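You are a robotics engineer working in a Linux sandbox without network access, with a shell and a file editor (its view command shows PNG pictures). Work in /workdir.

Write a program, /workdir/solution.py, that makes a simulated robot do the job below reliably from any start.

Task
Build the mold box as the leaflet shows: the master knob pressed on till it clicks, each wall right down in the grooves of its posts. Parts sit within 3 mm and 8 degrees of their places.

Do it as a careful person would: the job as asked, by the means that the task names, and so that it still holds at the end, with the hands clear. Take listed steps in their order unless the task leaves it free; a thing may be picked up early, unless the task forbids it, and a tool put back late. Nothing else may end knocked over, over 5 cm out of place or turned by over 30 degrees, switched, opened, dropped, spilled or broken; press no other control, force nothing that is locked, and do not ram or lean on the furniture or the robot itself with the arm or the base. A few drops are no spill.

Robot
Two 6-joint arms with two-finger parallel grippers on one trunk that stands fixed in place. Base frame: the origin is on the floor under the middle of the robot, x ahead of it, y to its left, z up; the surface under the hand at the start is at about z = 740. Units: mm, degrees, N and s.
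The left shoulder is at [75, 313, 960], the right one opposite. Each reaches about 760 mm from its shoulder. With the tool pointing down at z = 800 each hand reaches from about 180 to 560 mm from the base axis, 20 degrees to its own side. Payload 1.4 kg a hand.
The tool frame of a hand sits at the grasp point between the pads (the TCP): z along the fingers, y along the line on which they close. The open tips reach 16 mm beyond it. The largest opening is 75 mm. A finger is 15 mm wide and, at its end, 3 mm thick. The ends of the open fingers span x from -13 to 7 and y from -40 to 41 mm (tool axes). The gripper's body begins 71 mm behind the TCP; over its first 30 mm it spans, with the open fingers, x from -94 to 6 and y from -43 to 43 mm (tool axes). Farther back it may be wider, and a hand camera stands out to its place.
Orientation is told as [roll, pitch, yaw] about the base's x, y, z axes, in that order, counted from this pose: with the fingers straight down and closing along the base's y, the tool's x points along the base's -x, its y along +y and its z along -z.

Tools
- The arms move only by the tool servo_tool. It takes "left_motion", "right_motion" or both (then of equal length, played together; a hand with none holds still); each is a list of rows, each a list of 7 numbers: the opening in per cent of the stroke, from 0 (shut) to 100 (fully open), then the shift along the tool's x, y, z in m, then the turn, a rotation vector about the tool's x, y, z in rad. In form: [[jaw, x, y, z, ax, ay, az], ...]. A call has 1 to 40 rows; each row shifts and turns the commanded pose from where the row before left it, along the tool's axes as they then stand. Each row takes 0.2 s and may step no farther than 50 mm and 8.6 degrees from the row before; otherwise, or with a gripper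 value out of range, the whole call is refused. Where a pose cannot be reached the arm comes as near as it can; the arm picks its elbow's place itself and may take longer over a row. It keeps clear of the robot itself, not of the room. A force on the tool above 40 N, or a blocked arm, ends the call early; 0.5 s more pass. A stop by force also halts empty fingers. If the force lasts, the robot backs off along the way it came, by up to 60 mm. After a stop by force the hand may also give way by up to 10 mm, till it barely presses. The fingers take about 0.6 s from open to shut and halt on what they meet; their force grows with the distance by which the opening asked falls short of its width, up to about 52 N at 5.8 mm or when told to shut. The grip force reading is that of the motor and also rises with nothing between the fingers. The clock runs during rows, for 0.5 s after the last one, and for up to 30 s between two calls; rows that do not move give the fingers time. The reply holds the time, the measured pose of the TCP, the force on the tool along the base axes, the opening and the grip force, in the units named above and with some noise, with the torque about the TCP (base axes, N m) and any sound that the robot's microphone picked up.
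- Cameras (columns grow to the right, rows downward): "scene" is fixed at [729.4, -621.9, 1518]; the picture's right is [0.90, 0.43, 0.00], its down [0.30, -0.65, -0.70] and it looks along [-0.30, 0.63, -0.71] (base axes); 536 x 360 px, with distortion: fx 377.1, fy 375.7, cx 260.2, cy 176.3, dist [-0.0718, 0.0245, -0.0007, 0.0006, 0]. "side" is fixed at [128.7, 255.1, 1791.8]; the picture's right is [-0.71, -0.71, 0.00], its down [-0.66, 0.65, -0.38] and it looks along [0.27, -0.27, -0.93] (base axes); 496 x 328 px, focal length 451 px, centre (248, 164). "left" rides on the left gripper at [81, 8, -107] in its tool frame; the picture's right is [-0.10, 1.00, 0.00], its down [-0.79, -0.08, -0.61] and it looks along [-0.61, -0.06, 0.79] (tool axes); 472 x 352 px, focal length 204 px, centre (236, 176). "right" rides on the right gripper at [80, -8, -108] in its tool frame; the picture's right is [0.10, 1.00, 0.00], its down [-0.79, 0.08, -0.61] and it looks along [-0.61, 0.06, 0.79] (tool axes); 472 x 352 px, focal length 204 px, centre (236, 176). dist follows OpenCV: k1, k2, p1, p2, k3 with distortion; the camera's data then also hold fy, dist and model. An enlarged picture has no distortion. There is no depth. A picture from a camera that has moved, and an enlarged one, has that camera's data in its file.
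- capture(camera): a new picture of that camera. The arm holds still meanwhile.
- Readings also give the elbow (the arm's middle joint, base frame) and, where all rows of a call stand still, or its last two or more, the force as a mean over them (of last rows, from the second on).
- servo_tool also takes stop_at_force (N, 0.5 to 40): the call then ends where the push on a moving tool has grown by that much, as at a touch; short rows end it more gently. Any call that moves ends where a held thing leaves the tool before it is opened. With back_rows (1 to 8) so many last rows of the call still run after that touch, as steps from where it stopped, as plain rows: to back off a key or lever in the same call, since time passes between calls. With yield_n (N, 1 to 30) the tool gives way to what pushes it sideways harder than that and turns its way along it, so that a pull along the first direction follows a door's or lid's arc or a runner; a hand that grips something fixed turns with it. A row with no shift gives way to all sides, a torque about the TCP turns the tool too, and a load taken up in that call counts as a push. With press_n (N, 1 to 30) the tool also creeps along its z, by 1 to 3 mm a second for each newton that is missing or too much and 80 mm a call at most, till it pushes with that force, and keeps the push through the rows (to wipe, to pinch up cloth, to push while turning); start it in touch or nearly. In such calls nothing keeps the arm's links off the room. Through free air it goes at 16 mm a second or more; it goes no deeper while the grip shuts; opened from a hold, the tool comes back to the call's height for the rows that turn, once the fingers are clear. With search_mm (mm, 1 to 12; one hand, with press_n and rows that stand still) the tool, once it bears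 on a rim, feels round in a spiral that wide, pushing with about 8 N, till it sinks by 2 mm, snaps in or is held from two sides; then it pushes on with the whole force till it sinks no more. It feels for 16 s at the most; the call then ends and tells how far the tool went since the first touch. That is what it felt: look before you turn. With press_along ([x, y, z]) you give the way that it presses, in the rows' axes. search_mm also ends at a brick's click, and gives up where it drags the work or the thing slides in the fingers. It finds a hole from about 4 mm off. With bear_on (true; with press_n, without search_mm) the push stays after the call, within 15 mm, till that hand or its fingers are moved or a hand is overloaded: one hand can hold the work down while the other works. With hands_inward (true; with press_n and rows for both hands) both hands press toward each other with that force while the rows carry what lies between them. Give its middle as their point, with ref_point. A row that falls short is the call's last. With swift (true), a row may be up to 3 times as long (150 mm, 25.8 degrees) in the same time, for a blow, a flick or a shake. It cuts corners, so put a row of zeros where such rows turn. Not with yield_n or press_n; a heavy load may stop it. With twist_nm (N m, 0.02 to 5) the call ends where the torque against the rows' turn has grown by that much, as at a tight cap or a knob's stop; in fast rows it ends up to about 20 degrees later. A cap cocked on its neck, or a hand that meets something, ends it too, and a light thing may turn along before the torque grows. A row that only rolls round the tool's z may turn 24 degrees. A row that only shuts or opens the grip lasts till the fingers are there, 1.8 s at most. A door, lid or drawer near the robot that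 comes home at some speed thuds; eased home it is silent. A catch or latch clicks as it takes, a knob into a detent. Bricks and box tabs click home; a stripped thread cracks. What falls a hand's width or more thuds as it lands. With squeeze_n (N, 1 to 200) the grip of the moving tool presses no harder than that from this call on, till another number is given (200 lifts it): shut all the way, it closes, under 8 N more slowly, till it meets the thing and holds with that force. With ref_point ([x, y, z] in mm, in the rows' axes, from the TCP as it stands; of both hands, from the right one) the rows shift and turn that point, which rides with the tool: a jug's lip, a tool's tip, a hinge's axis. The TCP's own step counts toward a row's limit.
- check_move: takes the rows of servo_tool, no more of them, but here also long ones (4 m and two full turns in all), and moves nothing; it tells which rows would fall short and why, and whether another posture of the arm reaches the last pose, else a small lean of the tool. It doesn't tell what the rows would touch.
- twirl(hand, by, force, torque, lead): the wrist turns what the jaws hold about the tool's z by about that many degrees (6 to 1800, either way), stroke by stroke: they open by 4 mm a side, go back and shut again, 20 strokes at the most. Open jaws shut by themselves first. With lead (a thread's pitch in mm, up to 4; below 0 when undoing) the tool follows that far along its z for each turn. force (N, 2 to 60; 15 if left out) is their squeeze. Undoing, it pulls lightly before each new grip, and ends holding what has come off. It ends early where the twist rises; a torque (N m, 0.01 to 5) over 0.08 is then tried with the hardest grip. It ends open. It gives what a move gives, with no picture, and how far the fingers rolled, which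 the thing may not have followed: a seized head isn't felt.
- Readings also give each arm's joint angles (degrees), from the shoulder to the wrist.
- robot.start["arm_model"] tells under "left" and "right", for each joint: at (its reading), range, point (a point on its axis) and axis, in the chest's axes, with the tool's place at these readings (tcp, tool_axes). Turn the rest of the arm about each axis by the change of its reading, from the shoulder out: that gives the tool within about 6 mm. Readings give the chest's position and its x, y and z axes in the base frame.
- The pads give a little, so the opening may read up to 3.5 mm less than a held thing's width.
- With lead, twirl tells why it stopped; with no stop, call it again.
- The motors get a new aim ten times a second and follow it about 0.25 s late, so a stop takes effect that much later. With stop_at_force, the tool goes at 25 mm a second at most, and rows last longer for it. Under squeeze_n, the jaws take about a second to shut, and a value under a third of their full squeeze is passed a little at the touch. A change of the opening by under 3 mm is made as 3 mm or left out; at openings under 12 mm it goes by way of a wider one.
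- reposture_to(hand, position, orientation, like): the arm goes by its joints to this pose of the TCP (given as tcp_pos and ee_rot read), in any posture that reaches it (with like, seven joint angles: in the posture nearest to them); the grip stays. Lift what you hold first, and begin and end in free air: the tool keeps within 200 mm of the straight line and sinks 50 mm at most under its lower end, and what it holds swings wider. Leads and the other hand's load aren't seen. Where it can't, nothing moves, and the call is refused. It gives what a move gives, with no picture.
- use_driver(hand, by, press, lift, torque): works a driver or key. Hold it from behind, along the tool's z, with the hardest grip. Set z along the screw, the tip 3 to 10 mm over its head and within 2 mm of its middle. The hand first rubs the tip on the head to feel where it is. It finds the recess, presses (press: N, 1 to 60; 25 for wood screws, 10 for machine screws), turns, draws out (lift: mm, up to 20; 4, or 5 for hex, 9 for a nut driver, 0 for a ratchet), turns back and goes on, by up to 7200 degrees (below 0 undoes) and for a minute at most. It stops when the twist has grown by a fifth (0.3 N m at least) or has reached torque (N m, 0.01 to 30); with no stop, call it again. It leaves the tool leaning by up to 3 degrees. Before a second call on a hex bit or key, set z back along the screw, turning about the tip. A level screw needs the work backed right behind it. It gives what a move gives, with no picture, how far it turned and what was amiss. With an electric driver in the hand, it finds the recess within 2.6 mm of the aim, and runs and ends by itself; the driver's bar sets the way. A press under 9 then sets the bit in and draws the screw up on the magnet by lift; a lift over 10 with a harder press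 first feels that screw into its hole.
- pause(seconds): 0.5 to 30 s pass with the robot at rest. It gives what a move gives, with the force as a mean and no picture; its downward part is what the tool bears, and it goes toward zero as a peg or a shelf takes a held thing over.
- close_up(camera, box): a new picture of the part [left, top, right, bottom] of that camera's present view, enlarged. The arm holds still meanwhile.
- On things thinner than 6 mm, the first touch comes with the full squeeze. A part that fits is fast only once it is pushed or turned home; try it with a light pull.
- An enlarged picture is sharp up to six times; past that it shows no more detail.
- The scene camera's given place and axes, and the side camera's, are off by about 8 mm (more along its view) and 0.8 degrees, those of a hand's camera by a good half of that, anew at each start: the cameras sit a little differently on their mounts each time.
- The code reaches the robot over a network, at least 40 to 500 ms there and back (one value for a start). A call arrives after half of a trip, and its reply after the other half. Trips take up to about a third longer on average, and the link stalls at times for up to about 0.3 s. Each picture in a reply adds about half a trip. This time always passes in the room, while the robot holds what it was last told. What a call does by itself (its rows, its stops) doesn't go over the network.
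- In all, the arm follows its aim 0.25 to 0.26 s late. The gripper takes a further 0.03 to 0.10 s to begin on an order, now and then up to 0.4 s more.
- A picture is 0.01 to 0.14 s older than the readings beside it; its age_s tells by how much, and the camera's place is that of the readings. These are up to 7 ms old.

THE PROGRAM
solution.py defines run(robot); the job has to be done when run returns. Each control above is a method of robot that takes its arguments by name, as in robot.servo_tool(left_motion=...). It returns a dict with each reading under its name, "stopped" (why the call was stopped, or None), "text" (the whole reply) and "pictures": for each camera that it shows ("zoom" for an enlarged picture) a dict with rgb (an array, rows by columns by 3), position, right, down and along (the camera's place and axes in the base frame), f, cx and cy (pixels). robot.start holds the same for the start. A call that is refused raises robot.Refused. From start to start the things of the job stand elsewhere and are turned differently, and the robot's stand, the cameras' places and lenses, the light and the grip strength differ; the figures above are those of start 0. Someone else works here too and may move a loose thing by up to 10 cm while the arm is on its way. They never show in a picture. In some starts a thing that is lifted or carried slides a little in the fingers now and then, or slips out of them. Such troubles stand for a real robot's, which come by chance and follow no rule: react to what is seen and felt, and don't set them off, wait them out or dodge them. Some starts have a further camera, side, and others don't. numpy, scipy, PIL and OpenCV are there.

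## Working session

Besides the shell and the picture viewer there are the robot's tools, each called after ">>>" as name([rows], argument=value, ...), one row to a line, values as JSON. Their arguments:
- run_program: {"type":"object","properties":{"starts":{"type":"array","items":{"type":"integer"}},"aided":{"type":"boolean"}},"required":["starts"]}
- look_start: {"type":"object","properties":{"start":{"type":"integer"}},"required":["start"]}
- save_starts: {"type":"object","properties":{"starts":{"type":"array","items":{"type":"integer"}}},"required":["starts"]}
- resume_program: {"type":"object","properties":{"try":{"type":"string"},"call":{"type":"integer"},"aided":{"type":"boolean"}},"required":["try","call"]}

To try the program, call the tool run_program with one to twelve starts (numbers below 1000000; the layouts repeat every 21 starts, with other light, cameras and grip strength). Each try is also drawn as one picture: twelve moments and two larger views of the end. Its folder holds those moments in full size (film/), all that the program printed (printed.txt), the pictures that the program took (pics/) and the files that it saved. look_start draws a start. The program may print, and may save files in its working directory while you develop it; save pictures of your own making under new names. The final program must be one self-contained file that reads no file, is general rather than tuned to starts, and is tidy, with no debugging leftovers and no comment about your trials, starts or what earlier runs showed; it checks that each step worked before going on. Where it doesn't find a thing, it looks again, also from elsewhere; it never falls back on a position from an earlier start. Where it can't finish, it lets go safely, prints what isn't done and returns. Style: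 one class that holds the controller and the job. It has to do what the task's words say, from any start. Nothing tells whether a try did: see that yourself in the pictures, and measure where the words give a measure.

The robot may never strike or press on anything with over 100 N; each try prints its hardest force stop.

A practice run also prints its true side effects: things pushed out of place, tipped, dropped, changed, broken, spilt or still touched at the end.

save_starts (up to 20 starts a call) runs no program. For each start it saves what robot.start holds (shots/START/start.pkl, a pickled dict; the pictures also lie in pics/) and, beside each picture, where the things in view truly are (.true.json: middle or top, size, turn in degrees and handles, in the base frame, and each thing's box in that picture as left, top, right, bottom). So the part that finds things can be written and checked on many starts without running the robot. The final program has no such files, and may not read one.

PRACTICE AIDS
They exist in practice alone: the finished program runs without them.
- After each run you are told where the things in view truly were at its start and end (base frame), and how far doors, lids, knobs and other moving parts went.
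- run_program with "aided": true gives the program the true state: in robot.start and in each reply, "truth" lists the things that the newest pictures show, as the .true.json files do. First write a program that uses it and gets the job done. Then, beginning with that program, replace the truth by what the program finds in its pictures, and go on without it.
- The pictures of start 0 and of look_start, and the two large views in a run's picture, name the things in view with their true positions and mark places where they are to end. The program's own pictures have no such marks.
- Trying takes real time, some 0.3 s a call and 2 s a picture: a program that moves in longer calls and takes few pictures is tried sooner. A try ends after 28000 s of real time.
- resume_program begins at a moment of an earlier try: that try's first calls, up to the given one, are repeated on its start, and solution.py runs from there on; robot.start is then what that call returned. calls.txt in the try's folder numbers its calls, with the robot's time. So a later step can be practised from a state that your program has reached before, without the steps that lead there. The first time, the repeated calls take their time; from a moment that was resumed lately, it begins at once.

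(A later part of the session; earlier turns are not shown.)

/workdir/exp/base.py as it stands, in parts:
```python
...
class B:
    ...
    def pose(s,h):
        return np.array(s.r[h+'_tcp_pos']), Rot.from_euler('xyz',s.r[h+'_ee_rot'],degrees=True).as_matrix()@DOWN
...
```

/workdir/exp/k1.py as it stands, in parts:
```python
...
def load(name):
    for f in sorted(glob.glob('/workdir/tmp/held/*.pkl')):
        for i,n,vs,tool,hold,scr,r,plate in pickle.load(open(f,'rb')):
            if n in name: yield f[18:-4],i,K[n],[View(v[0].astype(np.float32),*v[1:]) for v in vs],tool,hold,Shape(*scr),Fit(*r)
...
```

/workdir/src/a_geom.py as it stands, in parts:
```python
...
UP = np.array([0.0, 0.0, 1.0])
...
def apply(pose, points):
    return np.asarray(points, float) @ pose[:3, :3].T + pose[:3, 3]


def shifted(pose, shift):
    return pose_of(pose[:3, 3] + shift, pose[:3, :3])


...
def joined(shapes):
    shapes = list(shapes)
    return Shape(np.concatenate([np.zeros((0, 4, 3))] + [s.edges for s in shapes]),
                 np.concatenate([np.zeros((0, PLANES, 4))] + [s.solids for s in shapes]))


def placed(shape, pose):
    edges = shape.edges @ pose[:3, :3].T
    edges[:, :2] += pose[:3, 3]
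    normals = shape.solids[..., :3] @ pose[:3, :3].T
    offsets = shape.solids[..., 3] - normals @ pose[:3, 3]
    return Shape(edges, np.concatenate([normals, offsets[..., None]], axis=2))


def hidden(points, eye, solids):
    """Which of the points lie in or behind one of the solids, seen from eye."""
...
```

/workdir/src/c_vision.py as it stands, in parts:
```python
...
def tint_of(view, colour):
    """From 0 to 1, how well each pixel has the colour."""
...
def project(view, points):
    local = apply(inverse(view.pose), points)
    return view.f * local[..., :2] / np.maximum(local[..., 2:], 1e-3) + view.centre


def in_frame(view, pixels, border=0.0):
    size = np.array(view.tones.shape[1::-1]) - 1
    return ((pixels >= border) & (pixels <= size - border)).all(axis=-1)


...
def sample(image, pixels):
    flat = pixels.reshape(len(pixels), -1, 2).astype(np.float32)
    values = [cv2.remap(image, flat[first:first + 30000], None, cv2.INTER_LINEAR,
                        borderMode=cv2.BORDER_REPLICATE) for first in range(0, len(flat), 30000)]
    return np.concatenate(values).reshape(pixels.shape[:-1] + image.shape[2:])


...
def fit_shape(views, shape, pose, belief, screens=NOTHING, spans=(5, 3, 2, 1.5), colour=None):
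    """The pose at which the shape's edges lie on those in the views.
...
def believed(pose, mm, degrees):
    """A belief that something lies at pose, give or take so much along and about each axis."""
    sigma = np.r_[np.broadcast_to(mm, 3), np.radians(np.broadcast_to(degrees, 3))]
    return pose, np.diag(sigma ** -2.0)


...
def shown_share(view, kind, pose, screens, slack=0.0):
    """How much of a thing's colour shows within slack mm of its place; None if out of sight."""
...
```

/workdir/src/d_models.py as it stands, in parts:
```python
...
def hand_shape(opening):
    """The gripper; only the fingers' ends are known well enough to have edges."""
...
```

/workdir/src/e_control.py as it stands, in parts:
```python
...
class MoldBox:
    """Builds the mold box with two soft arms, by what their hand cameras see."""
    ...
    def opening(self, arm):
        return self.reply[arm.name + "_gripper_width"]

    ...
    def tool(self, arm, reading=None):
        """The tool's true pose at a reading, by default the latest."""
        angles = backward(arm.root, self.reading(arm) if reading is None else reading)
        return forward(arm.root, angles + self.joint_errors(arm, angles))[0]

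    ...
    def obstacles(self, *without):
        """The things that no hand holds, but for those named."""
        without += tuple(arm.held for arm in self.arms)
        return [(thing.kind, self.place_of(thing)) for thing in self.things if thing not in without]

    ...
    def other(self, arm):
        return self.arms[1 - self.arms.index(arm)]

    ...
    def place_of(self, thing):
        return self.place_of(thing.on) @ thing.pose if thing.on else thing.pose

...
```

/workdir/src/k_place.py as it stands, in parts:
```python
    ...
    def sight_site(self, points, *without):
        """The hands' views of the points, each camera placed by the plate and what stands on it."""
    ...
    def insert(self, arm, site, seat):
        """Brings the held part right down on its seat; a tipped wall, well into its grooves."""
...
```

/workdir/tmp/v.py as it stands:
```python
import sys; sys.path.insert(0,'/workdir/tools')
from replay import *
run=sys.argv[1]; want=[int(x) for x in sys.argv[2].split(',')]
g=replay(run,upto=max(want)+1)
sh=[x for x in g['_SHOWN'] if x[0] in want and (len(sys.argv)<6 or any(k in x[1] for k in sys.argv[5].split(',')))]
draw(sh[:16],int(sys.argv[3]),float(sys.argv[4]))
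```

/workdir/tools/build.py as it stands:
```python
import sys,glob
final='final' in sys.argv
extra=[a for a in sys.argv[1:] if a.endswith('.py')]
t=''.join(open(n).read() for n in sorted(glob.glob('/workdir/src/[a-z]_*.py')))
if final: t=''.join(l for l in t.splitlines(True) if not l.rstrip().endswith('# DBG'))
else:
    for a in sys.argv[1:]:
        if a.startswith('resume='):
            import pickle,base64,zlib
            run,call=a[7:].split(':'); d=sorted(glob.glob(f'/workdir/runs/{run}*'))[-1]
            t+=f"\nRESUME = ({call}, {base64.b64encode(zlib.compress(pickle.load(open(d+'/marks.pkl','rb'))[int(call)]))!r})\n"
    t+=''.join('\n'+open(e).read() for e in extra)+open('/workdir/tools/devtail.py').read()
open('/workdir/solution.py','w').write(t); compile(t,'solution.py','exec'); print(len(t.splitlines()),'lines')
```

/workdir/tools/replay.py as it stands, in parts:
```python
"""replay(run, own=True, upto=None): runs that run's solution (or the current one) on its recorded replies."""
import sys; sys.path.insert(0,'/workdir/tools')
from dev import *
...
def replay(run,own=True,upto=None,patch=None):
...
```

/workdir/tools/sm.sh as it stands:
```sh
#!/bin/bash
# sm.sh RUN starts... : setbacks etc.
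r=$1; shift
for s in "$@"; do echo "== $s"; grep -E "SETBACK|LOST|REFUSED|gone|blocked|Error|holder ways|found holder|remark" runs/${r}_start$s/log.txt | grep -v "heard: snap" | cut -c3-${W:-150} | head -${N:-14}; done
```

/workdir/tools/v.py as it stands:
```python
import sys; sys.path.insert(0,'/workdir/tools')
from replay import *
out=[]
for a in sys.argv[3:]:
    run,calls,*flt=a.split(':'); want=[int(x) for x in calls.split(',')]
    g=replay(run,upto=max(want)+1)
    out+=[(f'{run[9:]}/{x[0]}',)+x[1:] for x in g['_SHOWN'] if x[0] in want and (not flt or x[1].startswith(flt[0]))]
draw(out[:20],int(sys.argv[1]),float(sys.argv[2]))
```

```bash
cd /workdir; grep "^0" runs/036_start120/log.txt | cut -c1-160
```

```text
0 [0] checkpoint 80
0 [0] goal knob [516.99  59.22 751.8 ] 0.0 0.52
0 [1] watch 9 0.84
0 [4] both [ 0.38  0.64 -0.58  0.03  0.56  0.59] [ 0.64 -0.24  0.14] 0.83 168 2
0 [4] over [ 1.33 -2.89 37.93  0.12  0.53 -0.  ]
0 [8] both [-0.9  -0.18  0.98 -0.09 -0.41  0.23] [ 0.46 -0.4   0.24] 0.66 157 2
0 [8] over [-1.    0.06 13.96 -0.14 -0.48 -0.  ]
0 [10] bear [0. 0. 5.] [0 0 0] [-0.57 -0.14  4.44] [-1.8, -0.9, 0.4]
0 [12] both [-0.43 -0.12  0.27 -0.31 -0.54 -0.88] [ 0.34 -0.26  0.15] 0.66 155 2
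0 [12] over [-0.32  0.33  4.51 -0.01 -0.38 -0.  ]
0 [13] bear [-0. -0. -1.] [0 0 0] [ 0.17 -0.07  1.69] [0.8, 0.8, 2.2]
0 [14] bear [0.   0.   1.69] [ 0. -0. -0.] [ 0.58 -0.51  1.49] [-5.9, -5.6, 1.5]
0 [16] both [ 1.04  0.29 -1.13  0.29  0.55  0.42] [ 0.63 -0.22  0.13] 0.87 159 2
0 [16] over [ 0.09  0.18  1.94 -0.14  0.58  0.  ]
0 [19] SETBACK test drop
0 [19] LOST knob [513.95  59.57 772.41] 59.6
0 [23] checkpoint 103
0 [25] stands knob [ 0.46 -0.    1.65 -0.08 -0.12 -0.25] 0.78 269 2 True
0 [28] stands knob [ 0.99 -0.3   0.47  0.34  0.52  0.04] 0.84 107 1 True
0 [32] bear [-0. -0. -1.] [0 0 0] [1.35 0.75 1.55] [1.6, -1.2, 1.5]
0 [33] bear [0.   0.   1.55] [ 0. -0. -0.] [1.06 1.65 2.07] [3.2, -2.7, -0.2]
0 [34] bear [0 0 0] [  4.22  -2.28 -12.  ] [ 2.99 -1.81 -1.64] [-5.1, 2.7, 12.7]
0 [35] bear [0 0 0] [  5.27  -2.85 -15.  ] [ 2.98 -1.91 -2.04] [-6.3, 4.2, 14.8]
0 [36] bear [0 0 0] [  6.33  -3.42 -18.  ] [ 3.22 -2.26 -2.36] [-1.8, 0.0, 18.1]
0 [37] bear [0 0 0] [  7.38  -3.99 -21.  ] [ 2.92 -2.56 -3.06] [-9.7, 5.8, 19.5]
0 [38] bear [0 0 0] [  8.43  -4.56 -24.01] [ 3.07 -2.71 -3.56] [-8.5, 4.2, 22.3]
0 [39] bear [0 0 0] [  9.49  -5.13 -27.01] [ 3.41 -2.95 -4.28] [-9.4, 5.2, 25.3]
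0 [40] bear [0 0 0] [ 10.54  -5.7  -30.01] [ 3.47 -3.39 -4.89] [-10.9, 5.3, 29.1]
0 [41] remark ['heard: snap']
0 [41] bear [0 0 0] [ 11.6   -6.27 -33.01] [ 2.58 -3.08 -6.66] [-13.7, 7.9, 31.2]
0 [42] bear [0 0 0] [ 0. -0. -0.] [1.97 1.16 0.16] [-12.0, 7.3, 1.1]
0 [44] checkpoint 124
0 [44] plan post 1.19 left 82
0 [46] part post 10 [-1.46 -6.49  0.82  0.    0.   -0.69]
0 [47] part post 12 [-3.65 -2.65  0.71  0.    0.   -0.03]
0 [51] part post 3 [1.22 1.37 0.66 0.   0.   0.63]
0 [52] grip 21.0 58.5 [-1.7  -0.33 -0.35]
0 [53] checkpoint 133
0 [53] goal post [556.12 111.88 751.8 ] 0.0 1.0
0 [53] SETBACK test end
0 [62] cpu 17.3
```

```bash
cd /workdir; python3 tools/build.py; cp -r src tmp/src_bak7
```

```text
2095 lines
```

>>> run_program(starts=[210,211,212,213,214,215,216,217,218,219,220,221])

```text
start 210: the program ran to its end; ended at 716 s after 439 calls; force stops 0; side effects: none; picture: runs/037_start210/film.png
truly, at the start (base frame, mm): corner post middle [370.0, -3.0, 765.0], turned 109.0 degrees; corner post middle [462.0, -73.0, 765.0], turned -79.0 degrees; corner post middle [415.0, -132.0, 765.0], turned 91.0 degrees; corner post middle [612.0, -291.0, 765.0], turned 82.0 degrees; long mold wall middle [367.0, 267.0, 769.0], turned -72.0 degrees; short mold wall middle [409.0, 280.0, 769.0], turned -72.0 degrees; long mold wall middle [451.0, 294.0, 769.0], turned -72.0 degrees; short mold wall middle [493.0, 307.0, 769.0], turned -72.0 degrees; master knob middle [618.0, -132.0, 755.0], turned 66.0 degrees; wall holder middle [430.0, 287.0, 748.0], turned -72.0 degrees
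truly, at the end (base frame, mm): corner post middle [479.0, -2.0, 777.0], turned 0.0 degrees; corner post middle [479.0, 102.0, 777.0], turned -89.0 degrees; corner post middle [559.0, 102.0, 777.0], turned 179.0 degrees; corner post middle [559.0, -2.0, 777.0], turned 88.0 degrees; long mold wall middle [559.0, 50.0, 777.0], turned -90.0 degrees; short mold wall middle [519.0, 102.0, 777.0], turned 0.0 degrees; long mold wall middle [479.0, 50.0, 777.0], turned -90.0 degrees; short mold wall middle [518.0, -1.0, 777.0], turned 0.0 degrees; master knob middle [519.0, 50.0, 767.0], turned 77.0 degrees; wall holder middle [429.0, 287.0, 748.0], turned -72.0 degrees
wear [4, 3, 3, 3, 3, 3, 3, 3, 3, 10]
The mold box is built.

start 211: the program ran to its end; ended at 928 s after 460 calls; force stops 0; side effects: none; picture: runs/037_start211/film.png
truly, at the start (base frame, mm): corner post middle [405.0, -132.0, 765.0], turned 66.0 degrees; corner post middle [629.0, -159.0, 765.0], turned 16.0 degrees; corner post middle [466.0, -162.0, 765.0], turned 160.0 degrees; corner post middle [399.0, -267.0, 765.0], turned -5.0 degrees; long mold wall middle [364.0, 223.0, 769.0], turned -78.0 degrees; short mold wall middle [408.0, 232.0, 769.0], turned -78.0 degrees; long mold wall middle [451.0, 241.0, 769.0], turned -78.0 degrees; short mold wall middle [494.0, 250.0, 769.0], turned -78.0 degrees; master knob middle [588.0, -81.0, 755.0], turned -9.0 degrees; wall holder middle [429.0, 236.0, 748.0], turned -78.0 degrees
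truly, at the end (base frame, mm): corner post middle [559.0, 102.0, 777.0], turned 180.0 degrees; corner post middle [479.0, -2.0, 777.0], turned 2.0 degrees; corner post middle [479.0, 102.0, 777.0], turned -90.0 degrees; corner post middle [559.0, -2.0, 777.0], turned 90.0 degrees; long mold wall middle [479.0, 51.0, 777.0], turned -90.0 degrees; short mold wall middle [518.0, 102.0, 777.0], turned 0.0 degrees; long mold wall middle [559.0, 51.0, 777.0], turned -90.0 degrees; short mold wall middle [518.0, -1.0, 777.0], turned 0.0 degrees; master knob middle [519.0, 50.0, 767.0], turned 31.0 degrees; wall holder middle [428.0, 236.0, 748.0], turned -78.0 degrees
wear [4, 3, 3, 3, 3, 3, 3, 3, 3, 13]
The mold box is built.

start 212: the program ran to its end; ended at 712 s after 415 calls; force stops 0; side effects: none; picture: runs/037_start212/film.png
truly, at the start (base frame, mm): corner post middle [393.0, -33.0, 765.0], turned 162.0 degrees; corner post middle [458.0, -128.0, 765.0], turned -143.0 degrees; corner post middle [510.0, -342.0, 765.0], turned 30.0 degrees; corner post middle [610.0, -270.0, 765.0], turned -127.0 degrees; long mold wall middle [374.0, 216.0, 769.0], turned -57.0 degrees; short mold wall middle [411.0, 239.0, 769.0], turned -57.0 degrees; long mold wall middle [448.0, 263.0, 769.0], turned -57.0 degrees; short mold wall middle [485.0, 287.0, 769.0], turned -57.0 degrees; master knob middle [620.0, -124.0, 755.0], turned -33.0 degrees; wall holder middle [430.0, 251.0, 748.0], turned -57.0 degrees
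truly, at the end (base frame, mm): corner post middle [559.0, 52.0, 777.0], turned 179.0 degrees; corner post middle [479.0, -52.0, 777.0], turned 3.0 degrees; corner post middle [559.0, -52.0, 777.0], turned 90.0 degrees; corner post middle [479.0, 52.0, 777.0], turned -90.0 degrees; long mold wall middle [559.0, 0.0, 777.0], turned -90.0 degrees; short mold wall middle [520.0, 52.0, 777.0], turned 0.0 degrees; long mold wall middle [479.0, 1.0, 777.0], turned -90.0 degrees; short mold wall middle [520.0, -51.0, 777.0], turned 0.0 degrees; master knob middle [519.0, 0.0, 767.0], turned -72.0 degrees; wall holder middle [428.0, 250.0, 748.0], turned -58.0 degrees
wear [4, 3, 3, 3, 3, 3, 3, 3, 3, 10]
The mold box is built.

start 213: the program ran to its end; ended at 650 s after 395 calls; force stops 0; side effects: none; picture: runs/037_start213/film.png
truly, at the start (base frame, mm): corner post middle [422.0, -189.0, 765.0], turned -74.0 degrees; corner post middle [639.0, -326.0, 765.0], turned 65.0 degrees; corner post middle [692.0, -248.0, 765.0], turned 51.0 degrees; corner post middle [469.0, -277.0, 765.0], turned -26.0 degrees; long mold wall middle [365.0, 149.0, 769.0], turned -91.0 degrees; short mold wall middle [409.0, 148.0, 769.0], turned -91.0 degrees; long mold wall middle [453.0, 148.0, 769.0], turned -91.0 degrees; short mold wall middle [497.0, 147.0, 769.0], turned -91.0 degrees; master knob middle [562.0, -213.0, 755.0], turned 121.0 degrees; wall holder middle [431.0, 148.0, 748.0], turned -91.0 degrees
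truly, at the end (base frame, mm): corner post middle [559.0, 2.0, 777.0], turned 177.0 degrees; corner post middle [559.0, -102.0, 777.0], turned 87.0 degrees; corner post middle [479.0, -102.0, 777.0], turned 0.0 degrees; corner post middle [479.0, 2.0, 777.0], turned -89.0 degrees; long mold wall middle [559.0, -50.0, 777.0], turned -90.0 degrees; short mold wall middle [519.0, -101.0, 777.0], turned -180.0 degrees; long mold wall middle [479.0, -50.0, 777.0], turned -90.0 degrees; short mold wall middle [519.0, 2.0, 777.0], turned 0.0 degrees; master knob middle [519.0, -50.0, 767.0], turned 167.0 degrees; wall holder middle [429.0, 148.0, 748.0], turned -91.0 degrees
wear [4, 3, 3, 3, 3, 3, 3, 3, 3, 10]
The mold box is built.

start 214: the program ran to its end; ended at 715 s after 447 calls; force stops 0; side effects: none; picture: runs/037_start214/film.png
truly, at the start (base frame, mm): corner post middle [503.0, -234.0, 765.0], turned 145.0 degrees; corner post middle [514.0, -182.0, 765.0], turned 119.0 degrees; corner post middle [404.0, -369.0, 765.0], turned -14.0 degrees; corner post middle [552.0, -335.0, 765.0], turned -27.0 degrees; long mold wall middle [438.0, 235.0, 769.0], turned -101.0 degrees; short mold wall middle [481.0, 226.0, 769.0], turned -101.0 degrees; long mold wall middle [524.0, 217.0, 769.0], turned -101.0 degrees; short mold wall middle [567.0, 209.0, 769.0], turned -101.0 degrees; master knob middle [679.0, -114.0, 755.0], turned -79.0 degrees; wall holder middle [502.0, 222.0, 748.0], turned -101.0 degrees
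truly, at the end (base frame, mm): corner post middle [559.0, -52.0, 777.0], turned 88.0 degrees; corner post middle [559.0, 52.0, 777.0], turned 179.0 degrees; corner post middle [479.0, 52.0, 777.0], turned -89.0 degrees; corner post middle [479.0, -52.0, 777.0], turned 3.0 degrees; long mold wall middle [479.0, 0.0, 777.0], turned -90.0 degrees; short mold wall middle [519.0, -52.0, 777.0], turned 0.0 degrees; long mold wall middle [559.0, 0.0, 777.0], turned -90.0 degrees; short mold wall middle [519.0, 52.0, 777.0], turned -179.0 degrees; master knob middle [519.0, 0.0, 767.0], turned -117.0 degrees; wall holder middle [501.0, 222.0, 748.0], turned -101.0 degrees
wear [4, 3, 3, 3, 3, 3, 3, 3, 3, 10]
The mold box is built.

start 215: the program ran to its end; ended at 715 s after 411 calls; force stops 0; side effects: none; picture: runs/037_start215/film.png
truly, at the start (base frame, mm): corner post middle [423.0, -42.0, 765.0], turned -31.0 degrees; corner post middle [615.0, -154.0, 765.0], turned 42.0 degrees; corner post middle [538.0, -174.0, 765.0], turned -105.0 degrees; corner post middle [526.0, -253.0, 765.0], turned -58.0 degrees; long mold wall middle [378.0, 243.0, 769.0], turned -117.0 degrees; short mold wall middle [417.0, 223.0, 769.0], turned -117.0 degrees; long mold wall middle [457.0, 203.0, 769.0], turned -117.0 degrees; short mold wall middle [496.0, 183.0, 769.0], turned -117.0 degrees; master knob middle [677.0, -99.0, 755.0], turned 162.0 degrees; wall holder middle [437.0, 213.0, 748.0], turned -117.0 degrees
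truly, at the end (base frame, mm): corner post middle [479.0, 52.0, 777.0], turned -90.0 degrees; corner post middle [479.0, -52.0, 777.0], turned 3.0 degrees; corner post middle [559.0, 52.0, 777.0], turned 179.0 degrees; corner post middle [559.0, -52.0, 777.0], turned 90.0 degrees; long mold wall middle [559.0, 1.0, 777.0], turned -90.0 degrees; short mold wall middle [520.0, -51.0, 777.0], turned 180.0 degrees; long mold wall middle [479.0, 1.0, 777.0], turned 90.0 degrees; short mold wall middle [518.0, 53.0, 777.0], turned -180.0 degrees; master knob middle [519.0, 0.0, 767.0], turned 151.0 degrees; wall holder middle [435.0, 214.0, 748.0], turned -116.0 degrees
wear [4, 3, 3, 3, 3, 3, 3, 3, 3, 10]
The mold box is built.

start 216: the program ran to its end; ended at 890 s after 426 calls; force stops 0; side effects: none; picture: runs/037_start216/film.png
truly, at the start (base frame, mm): corner post middle [625.0, -100.0, 765.0], turned -57.0 degrees; corner post middle [494.0, -180.0, 765.0], turned -39.0 degrees; corner post middle [396.0, -274.0, 765.0], turned 88.0 degrees; corner post middle [535.0, -291.0, 765.0], turned -44.0 degrees; long mold wall middle [426.0, 347.0, 769.0], turned -77.0 degrees; short mold wall middle [469.0, 357.0, 769.0], turned -77.0 degrees; long mold wall middle [512.0, 367.0, 769.0], turned -77.0 degrees; short mold wall middle [555.0, 377.0, 769.0], turned -77.0 degrees; master knob middle [513.0, -60.0, 755.0], turned 108.0 degrees; wall holder middle [491.0, 362.0, 748.0], turned -77.0 degrees
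truly, at the end (base frame, mm): corner post middle [479.0, 48.0, 777.0], turned 1.0 degrees; corner post middle [479.0, 152.0, 777.0], turned -89.0 degrees; corner post middle [559.0, 48.0, 777.0], turned 87.0 degrees; corner post middle [559.0, 152.0, 777.0], turned 180.0 degrees; long mold wall middle [559.0, 100.0, 777.0], turned -90.0 degrees; short mold wall middle [520.0, 152.0, 777.0], turned 0.0 degrees; long mold wall middle [479.0, 100.0, 777.0], turned -91.0 degrees; short mold wall middle [519.0, 49.0, 777.0], turned 0.0 degrees; master knob middle [519.0, 100.0, 767.0], turned 64.0 degrees; wall holder middle [488.0, 362.0, 748.0], turned -77.0 degrees
wear [4, 3, 5, 3, 3, 3, 3, 3, 3, 10]
The mold box is built.

start 217: the program ran to its end; ended at 753 s after 413 calls; force stops 0; side effects: none; picture: runs/037_start217/film.png
truly, at the start (base frame, mm): corner post middle [480.0, -86.0, 765.0], turned 37.0 degrees; corner post middle [567.0, -44.0, 765.0], turned 129.0 degrees; corner post middle [370.0, -186.0, 765.0], turned -167.0 degrees; corner post middle [725.0, -150.0, 765.0], turned 24.0 degrees; long mold wall middle [460.0, 278.0, 769.0], turned -58.0 degrees; short mold wall middle [497.0, 301.0, 769.0], turned -58.0 degrees; long mold wall middle [535.0, 324.0, 769.0], turned -58.0 degrees; short mold wall middle [572.0, 347.0, 769.0], turned -58.0 degrees; master knob middle [624.0, -89.0, 755.0], turned -83.0 degrees; wall holder middle [516.0, 313.0, 748.0], turned -58.0 degrees
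truly, at the end (base frame, mm): corner post middle [559.0, 48.0, 777.0], turned 88.0 degrees; corner post middle [559.0, 152.0, 777.0], turned 178.0 degrees; corner post middle [479.0, 152.0, 777.0], turned -90.0 degrees; corner post middle [479.0, 48.0, 777.0], turned 3.0 degrees; long mold wall middle [479.0, 100.0, 777.0], turned -90.0 degrees; short mold wall middle [519.0, 49.0, 777.0], turned 0.0 degrees; long mold wall middle [559.0, 100.0, 777.0], turned -90.0 degrees; short mold wall middle [519.0, 152.0, 777.0], turned 0.0 degrees; master knob middle [519.0, 100.0, 767.0], turned -57.0 degrees; wall holder middle [516.0, 313.0, 748.0], turned -59.0 degrees
wear [7, 3, 3, 3, 3, 3, 3, 3, 3, 10]
The mold box is built.

start 218: the program ran to its end; ended at 749 s after 441 calls; force stops 0; side effects: none; picture: runs/037_start218/film.png
truly, at the start (base frame, mm): corner post middle [361.0, -93.0, 765.0], turned 61.0 degrees; corner post middle [519.0, -148.0, 765.0], turned 131.0 degrees; corner post middle [662.0, -128.0, 765.0], turned 125.0 degrees; corner post middle [460.0, -332.0, 765.0], turned 156.0 degrees; long mold wall middle [422.0, 372.0, 769.0], turned -107.0 degrees; short mold wall middle [464.0, 359.0, 769.0], turned -107.0 degrees; long mold wall middle [506.0, 347.0, 769.0], turned -107.0 degrees; short mold wall middle [548.0, 334.0, 769.0], turned -107.0 degrees; master knob middle [580.0, -135.0, 755.0], turned -41.0 degrees; wall holder middle [485.0, 353.0, 748.0], turned -107.0 degrees
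truly, at the end (base frame, mm): corner post middle [479.0, 48.0, 777.0], turned 0.0 degrees; corner post middle [559.0, 152.0, 777.0], turned 178.0 degrees; corner post middle [559.0, 48.0, 777.0], turned 87.0 degrees; corner post middle [479.0, 152.0, 777.0], turned -90.0 degrees; long mold wall middle [479.0, 101.0, 777.0], turned 90.0 degrees; short mold wall middle [518.0, 153.0, 777.0], turned -180.0 degrees; long mold wall middle [559.0, 101.0, 777.0], turned 91.0 degrees; short mold wall middle [519.0, 49.0, 777.0], turned -180.0 degrees; master knob middle [519.0, 100.0, 767.0], turned -29.0 degrees; wall holder middle [484.0, 353.0, 748.0], turned -106.0 degrees
wear [4, 3, 3, 3, 5, 3, 3, 3, 3, 10]
The mold box is built.

start 219: the program ran to its end; ended at 763 s after 438 calls; force stops 0; side effects: none; picture: runs/037_start219/film.png
truly, at the start (base frame, mm): corner post middle [410.0, -165.0, 765.0], turned -77.0 degrees; corner post middle [457.0, -306.0, 765.0], turned -144.0 degrees; corner post middle [484.0, -260.0, 765.0], turned -148.0 degrees; corner post middle [570.0, -293.0, 765.0], turned 77.0 degrees; long mold wall middle [400.0, 263.0, 769.0], turned -125.0 degrees; short mold wall middle [436.0, 238.0, 769.0], turned -125.0 degrees; long mold wall middle [472.0, 213.0, 769.0], turned -125.0 degrees; short mold wall middle [508.0, 188.0, 769.0], turned -125.0 degrees; master knob middle [670.0, 8.0, 755.0], turned 88.0 degrees; wall holder middle [454.0, 225.0, 748.0], turned -125.0 degrees
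truly, at the end (base frame, mm): corner post middle [479.0, 52.0, 777.0], turned -90.0 degrees; corner post middle [559.0, 52.0, 777.0], turned 179.0 degrees; corner post middle [479.0, -52.0, 777.0], turned 3.0 degrees; corner post middle [559.0, -52.0, 777.0], turned 90.0 degrees; long mold wall middle [559.0, 1.0, 777.0], turned -90.0 degrees; short mold wall middle [519.0, -52.0, 777.0], turned 180.0 degrees; long mold wall middle [479.0, 1.0, 777.0], turned 90.0 degrees; short mold wall middle [520.0, 52.0, 777.0], turned -180.0 degrees; master knob middle [519.0, 0.0, 767.0], turned 91.0 degrees; wall holder middle [454.0, 225.0, 748.0], turned -125.0 degrees
wear [4, 3, 3, 3, 3, 3, 3, 3, 3, 10]
The mold box is built.

start 220: the program ran to its end; ended at 680 s after 400 calls; force stops 0; side effects: none; picture: runs/037_start220/film.png
truly, at the start (base frame, mm): corner post middle [425.0, -145.0, 765.0], turned -117.0 degrees; corner post middle [529.0, -229.0, 765.0], turned 13.0 degrees; corner post middle [629.0, -152.0, 765.0], turned -155.0 degrees; corner post middle [631.0, -304.0, 765.0], turned -117.0 degrees; long mold wall middle [430.0, 366.0, 769.0], turned -126.0 degrees; short mold wall middle [466.0, 340.0, 769.0], turned -126.0 degrees; long mold wall middle [502.0, 315.0, 769.0], turned -126.0 degrees; short mold wall middle [538.0, 289.0, 769.0], turned -126.0 degrees; master knob middle [539.0, -117.0, 755.0], turned -79.0 degrees; wall holder middle [484.0, 327.0, 748.0], turned -126.0 degrees
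truly, at the end (base frame, mm): corner post middle [559.0, 102.0, 777.0], turned 180.0 degrees; corner post middle [559.0, -2.0, 777.0], turned 87.0 degrees; corner post middle [479.0, 102.0, 777.0], turned -90.0 degrees; corner post middle [479.0, -2.0, 777.0], turned 2.0 degrees; long mold wall middle [559.0, 51.0, 777.0], turned 90.0 degrees; short mold wall middle [518.0, 102.0, 777.0], turned -180.0 degrees; long mold wall middle [479.0, 50.0, 777.0], turned 90.0 degrees; short mold wall middle [519.0, -2.0, 777.0], turned 180.0 degrees; master knob middle [519.0, 50.0, 767.0], turned -102.0 degrees; wall holder middle [483.0, 328.0, 748.0], turned -126.0 degrees
wear [4, 3, 3, 3, 3, 3, 3, 3, 3, 10]
The mold box is built.

start 221: the program ran to its end; ended at 754 s after 411 calls; force stops 0; side effects: none; picture: runs/037_start221/film.png
truly, at the start (base frame, mm): corner post middle [442.0, -180.0, 765.0], turned -39.0 degrees; corner post middle [534.0, -251.0, 765.0], turned -80.0 degrees; corner post middle [699.0, -298.0, 765.0], turned 40.0 degrees; corner post middle [541.0, -495.0, 765.0], turned 79.0 degrees; long mold wall middle [412.0, 213.0, 769.0], turned -120.0 degrees; short mold wall middle [450.0, 191.0, 769.0], turned -120.0 degrees; long mold wall middle [488.0, 168.0, 769.0], turned -120.0 degrees; short mold wall middle [525.0, 146.0, 769.0], turned -120.0 degrees; master knob middle [645.0, -185.0, 755.0], turned -27.0 degrees; wall holder middle [469.0, 180.0, 748.0], turned -120.0 degrees
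truly, at the end (base frame, mm): corner post middle [559.0, -102.0, 777.0], turned 87.0 degrees; corner post middle [479.0, 2.0, 777.0], turned -89.0 degrees; corner post middle [479.0, -102.0, 777.0], turned 0.0 degrees; corner post middle [559.0, 2.0, 777.0], turned 178.0 degrees; long mold wall middle [559.0, -50.0, 777.0], turned -90.0 degrees; short mold wall middle [519.0, -101.0, 777.0], turned -180.0 degrees; long mold wall middle [479.0, -50.0, 777.0], turned 90.0 degrees; short mold wall middle [519.0, 2.0, 777.0], turned -180.0 degrees; master knob middle [519.0, -50.0, 767.0], turned -13.0 degrees; wall holder middle [467.0, 180.0, 748.0], turned -120.0 degrees
wear [4, 3, 3, 3, 3, 3, 3, 3, 3, 10]
The mold box is built.
```

```bash
cd /workdir; N=6 tools/sm.sh 037 210 211 212 213 214 215 216 217 218 219 220 221 | grep -v "holder ways\|found holder"; grep -c "heard: snap" runs/037_*/log.txt | tr '\n' ' '; grep "^0" runs/037_start211/log.txt | tail -42 | cut -c1-150 | grep -v checkpoint
```

```text
== 210
== 211
[438] SETBACK the long wall is not right down in its place
== 212
== 213
== 214
== 215
== 216
== 217
[65] SETBACK the knob is not where it was
== 218
== 219
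== 220
== 221
[290] blocked [ 1.75  0.11 49.06]
runs/037_start210/log.txt:1 runs/037_start211/log.txt:1 runs/037_start212/log.txt:1 runs/037_start213/log.txt:1 runs/037_start214/log.txt:1 runs/037_start215/log.txt:1 runs/037_start216/log.txt:1 runs/037_start217/log.txt:1 runs/037_start218/log.txt:1 runs/037_start219/log.txt:1 runs/037_start220/log.txt:1 runs/037_start221/log.txt:1 0 [397] stands short wall [ 0.27  0.12  0.63 -0.55 -0.22 -0.05] 0.78 200 2 True
0 [400] stands post [ 0.55  0.26 -0.16 -0.11 -0.23 -0.77] 0.96 110 1 True
0 [401] stands post [ 0.48  0.37 -0.24  0.04 -0.11  2.87] 0.76 117 1 True
0 [402] stands post [ 0.35  0.24 -0.    0.42 -0.74  0.44] 0.94 108 1 True
0 [403] stands post [ 0.15  0.08 -0.32  0.21 -0.33 -1.7 ] 0.82 117 1 False
0 [406] stands post [ 0.71 -0.19  0.1   0.19 -0.8  -2.89] 0.94 123 1 True
0 [407] stands long wall [-0.47  0.01  2.12  0.14  0.62 -0.36] 0.7 102 1 True
0 [408] stands long wall [ 0.3   0.4  17.36 -0.82 -0.13 -0.24] 0.8 132 1 True
0 [410] stands long wall [ 0.21  0.34 17.36 -0.88 -0.13 -0.35] 0.78 132 1 True
0 [414] bear [ 0.    0.   12.28] [0 0 0] [ 0.38 -0.11 12.75] [8.7, -4.6, 1.0]
0 [415] bear [0.   0.   0.75] [0 0 0] [ 0.29 -1.77  3.07] [1.8, -1.4, 0.7]
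0 [416] bear [-0. -0. -1.] [0 0 0] [ 0.2  -1.97  2.76] [1.3, -1.1, 2.6]
0 [417] bear [0.   0.   2.76] [ 0. -0. -0.] [-0.44 -1.95  3.38] [2.3, -0.3, -0.1]
0 [422] stands long wall [-0.35 -0.11  1.82  0.4   0.18  0.27] 0.65 60 1 False
0 [425] stands long wall [ 0.2  -0.61 11.79 -0.33  0.93  0.82] 0.67 157 1 True
0 [431] bear [0.   0.   7.11] [0 0 0] [ 0.23 -0.64  9.34] [1.3, -1.3, 1.2]
0 [432] bear [-0. -0. -1.] [0 0 0] [-1.12 -2.64  2.84] [-4.8, 3.2, 1.7]
0 [433] bear [-0. -0. -1.] [0 0 0] [-0.71 -2.94  3.03] [-1.6, 1.0, 0.5]
0 [434] bear [0.   0.   3.03] [ 0. -0. -0.] [-0.01 -1.63  3.73] [5.1, -2.6, 0.3]
0 [438] SETBACK the long wall is not right down in its place
0 [439] stands long wall [-0.12 -0.22  5.11 -0.54 -1.38  0.38] 0.72 142 1 True
0 [442] stands long wall [-0.02 -0.22 17.81 -0.48  0.16  0.46] 0.78 129 1 True
0 [447] bear [ 0.    0.   14.13] [0 0 0] [ 0.63  0.96 13.98] [-2.5, 1.4, 1.2]
0 [448] bear [0.   0.   1.98] [0 0 0] [ 0.45 -0.65  3.12] [0.0, -0.1, 2.1]
0 [449] bear [-0. -0. -1.] [0 0 0] [-0.13 -2.55  2.29] [9.5, -6.2, 2.0]
0 [450] bear [0.   0.   2.29] [ 0. -0. -0.] [ 0.93 -1.34  2.3 ] [-3.0, 0.5, -0.1]
0 [453] stands short wall [-0.36  0.26  0.71  0.18 -0.6   0.02] 0.91 139 1 False
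0 [455] stands short wall [-0.12  0.69  1.73  0.34 -0.52  0.54] 0.8 45 1 True
0 [458] stands short wall [-0.16 -0.12  0.33 -0.08 -0.11 -0.07] 0.88 101 1 True
0 [459] stands short wall [-0.61  0.49  1.51  1.59 -0.1  -0.13] 0.98 111 1 True
0 [460] cpu 71.74
```

View /workdir/runs/037_start211/film.png

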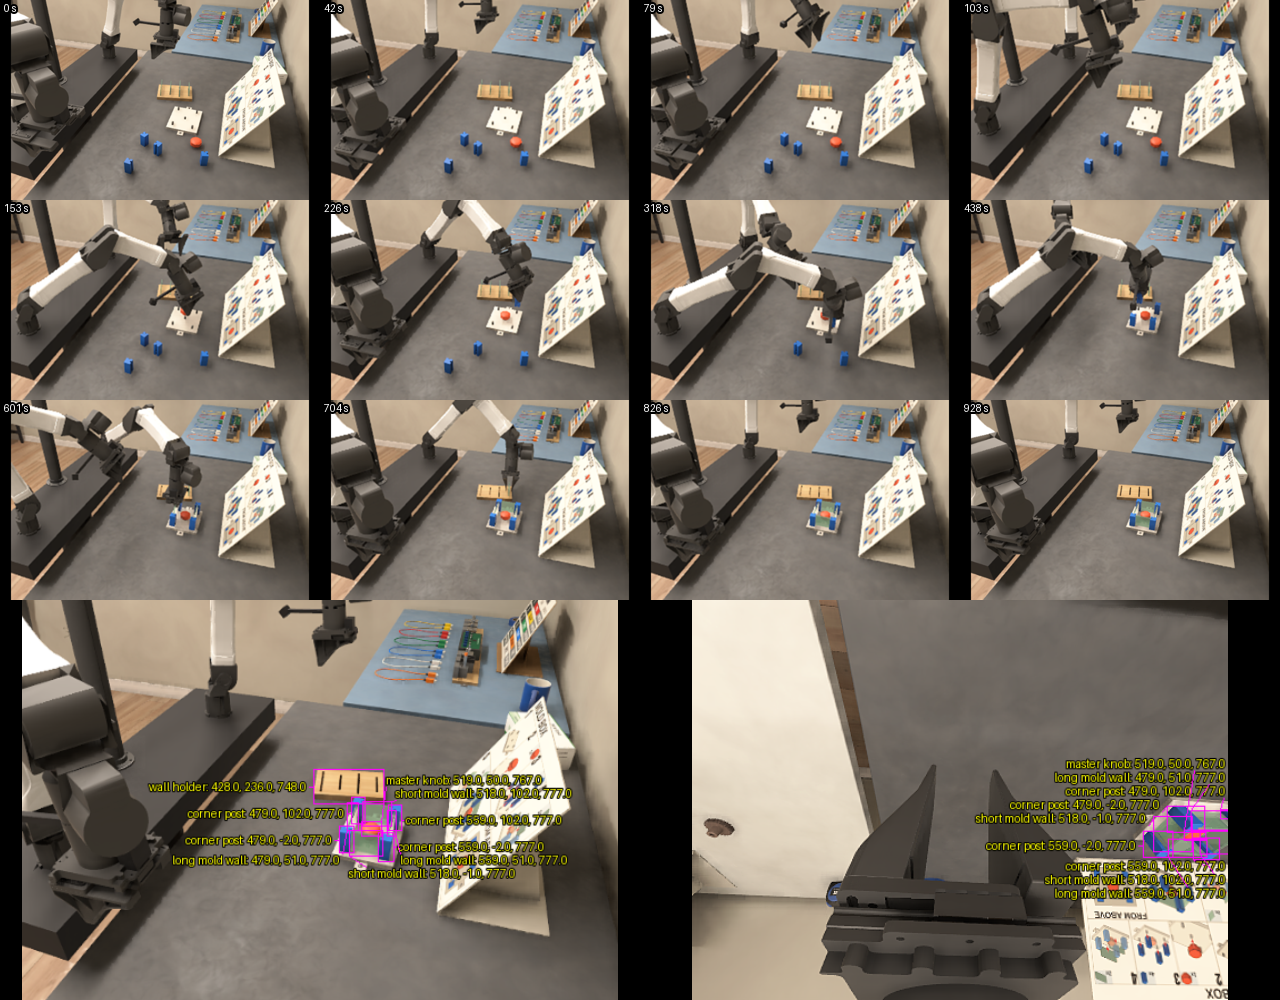

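```bash
cd /workdir; python3 tools/v.py 3 0.85 037_start211:407,408,422,425,439,442:left
```

```text
replay ended at call 443 of 460
```

View /workdir/tmp/a.png

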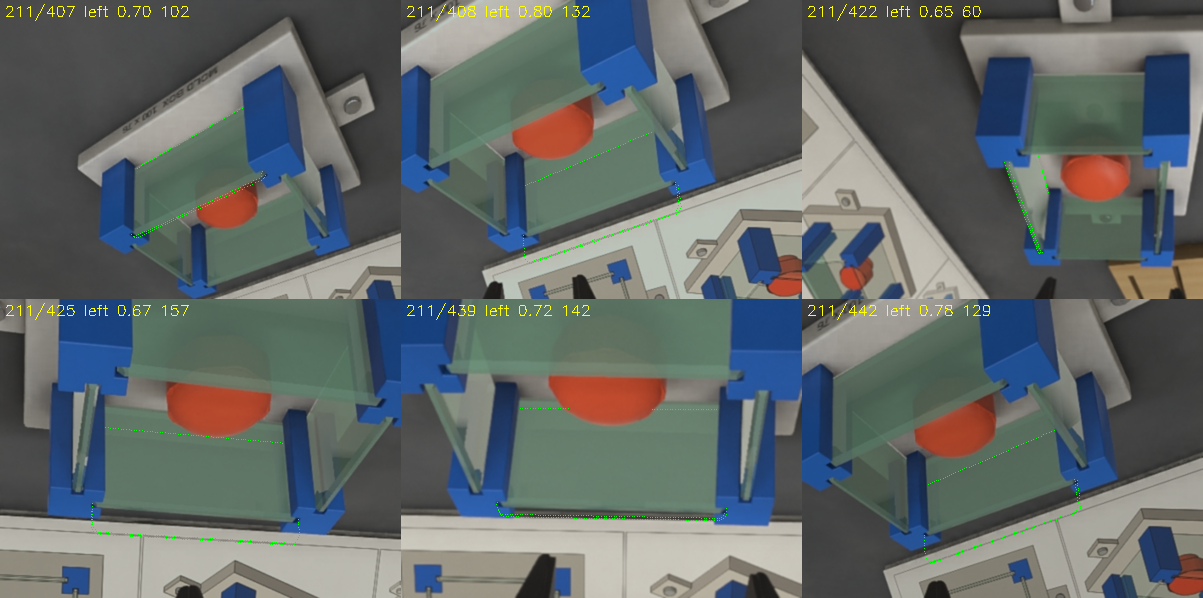

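```bash
cd /workdir; cat > exp/m22.py <<'E'
import sys; sys.path.insert(0,'/workdir/tools')
from replay import *
SRC='''
def _share(view, colour, points, screens):
    pixels = project(view, points)
    ok = (in_frame(view, pixels) & ((points - view.pose[:3, 3]) @ view.pose[:3, 2] > 20) & ~hidden(points, view.pose[:3, 3], screens.solids))
    if ok.mean() < 0.5: return -1
    return float(sample(tint_of(view, colour), pixels[ok]).mean())
OUT=[]
def height_seen(self, thing):
    kind, seat = thing.kind, self.place_of(thing)
    R = globals().get("around") or self.around
    views = list(self.sight_site(R(kind, seat, 25), thing).values())
    screens = joined([placed(hand_shape(self.opening(arm)), self.tool(arm)) for arm in self.arms]
                     + [placed(other.shape, pose) for other, pose in self.obstacles(thing)])
    guesses = [shifted(seat, UP * z) for z in (0, 4, 8, 12, 18, 25, 32, 40)]
    fits = [fit_shape(views, kind.shape, guess, believed(guess, (1, 1, 3), 1.5), screens, (6, 4, 3, 2, 2)) for guess in guesses]
    fit = max(fits, key=merit_of)
    shown = any((shown_share(view, kind, fit.pose, screens) or 0) > 0.35 for view in views)
    old = fit.pose[2, 3] - seat[2, 3] if shown and fit.support > 0.4 and fit.count > 50 else None
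    top = [(x * kind.high[0], 0, kind.high[2] - 3) for x in np.linspace(-0.6, 0.6, 7)]
    rows = [(f.pose[2, 3] - seat[2, 3], f.support, f.count, max([_share(v, kind.colour, apply(f.pose, top), screens) for v in views]+[-1])) for f in fits]
    OUT.append((len(_CALLS), kind.name, old, rows))
    return old
MoldBox.height_seen = height_seen
'''
res={}
for r in sys.argv[2:]:
    g=replay(r,patch=lambda g: exec(SRC,g)); res[r]=g['OUT']
pickle.dump(res,open(sys.argv[1],'wb'))
E
ls runs | grep "^037" > tmp/l.txt; ls runs | grep "^034" >> tmp/l.txt
(python3 exp/m22.py tmp/h1.pkl $(sed -n '1~2p' tmp/l.txt) > tmp/o1.txt 2>&1 &  python3 exp/m22.py tmp/h2.pkl $(sed -n '2~2p' tmp/l.txt) > tmp/o2.txt 2>&1; wait); grep -c built tmp/o1.txt tmp/o2.txt
```

```text
Still running in the background as job /tmp/bash_jobs.1000/97a9e1afd2ee (pid 9860).
```

```bash
cd /workdir; cat tmp/o1.txt | head -20; cat > exp/m23.py <<'E'
import pickle,numpy as np
res={**pickle.load(open('tmp/h1.pkl','rb')),**pickle.load(open('tmp/h2.pkl','rb'))}
n=0; S={}
for r,out in res.items():
    for call,name,old,rows in out:
        n+=1
        ok=[x for x in rows if x[3]>0.5 and x[1]>0.4 and x[2]>50]
        new=max(ok,key=lambda x:(x[1]-.5)*x[2]) if ok else None
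        best=max(rows,key=lambda x:(x[1]-.5)*x[2])
        if best[0]<2.5: S.setdefault(name,[]).append(best[3])
        f=lambda h: 'none' if h is None else 'ok' if h<2.5 else 'high'
        if f(old)!='ok' or f(new and new[0])!='ok':
            print(r,call,name,old and round(old,1),'->',new and np.round(new,2), '' if new else np.round(best,2))
print(n)
for k,v in S.items(): print(k,len(v),np.round(np.percentile(v,[0,2,5,10,25,50]),2))
E
python3 exp/m23.py
```

```text
Traceback (most recent call last):
  File "/workdir/exp/m23.py", line 2, in <module>
    res={**pickle.load(open('tmp/h1.pkl','rb')),**pickle.load(open('tmp/h2.pkl','rb'))}
                       ~~~~^^^^^^^^^^^^^^^^^^^
FileNotFoundError: [Errno 2] No such file or directory: 'tmp/h1.pkl'
```

```bash
cd /workdir; cat /tmp/bash_jobs.1000/97a9e1afd2ee/std*; ls -la tmp/h*.pkl tmp/o1.txt tmp/o2.txt; ps aux | grep m22 | head; cat tmp/l.txt | wc -l; cat tmp/o2.txt | head; free -m
```

```text
bash: line 270:  9871 Killed                     python3 exp/m22.py tmp/h2.pkl $(sed -n '2~2p' tmp/l.txt) > tmp/o2.txt 2>&1
tmp/o1.txt:0
tmp/o2.txt:0
-rw-r--r-- 1 agent agent 0 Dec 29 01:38 tmp/o1.txt
-rw-r--r-- 1 agent agent 0 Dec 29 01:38 tmp/o2.txt
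agent    10074  0.0  0.0   4320  2692 ?        S    01:56   0:00 grep m22
24
               total        used        free      shared  buff/cache   available
Mem:            3984         316        3735          13         113        3668
Swap:              0           0           0ls: cannot access 'tmp/h*.pkl': No such file or directory
```

```bash
cd /workdir; mkdir -p tmp/hs; sed -i "s/res=.*h1.pkl.*/import glob; res={k:v for f in sorted(glob.glob('tmp\/hs\/*.pkl')) for k,v in pickle.load(open(f,'rb')).items()}/" exp/m23.py; head -18 tmp/l.txt | OMP_NUM_THREADS=1 xargs -P 2 -I{} sh -c 'python3 exp/m22.py tmp/hs/{}.pkl {} > /dev/null 2>&1'; python3 exp/m23.py
```

```text
Still running in the background as job /tmp/bash_jobs.1000/4f7223a7abff (pid 10093).
```

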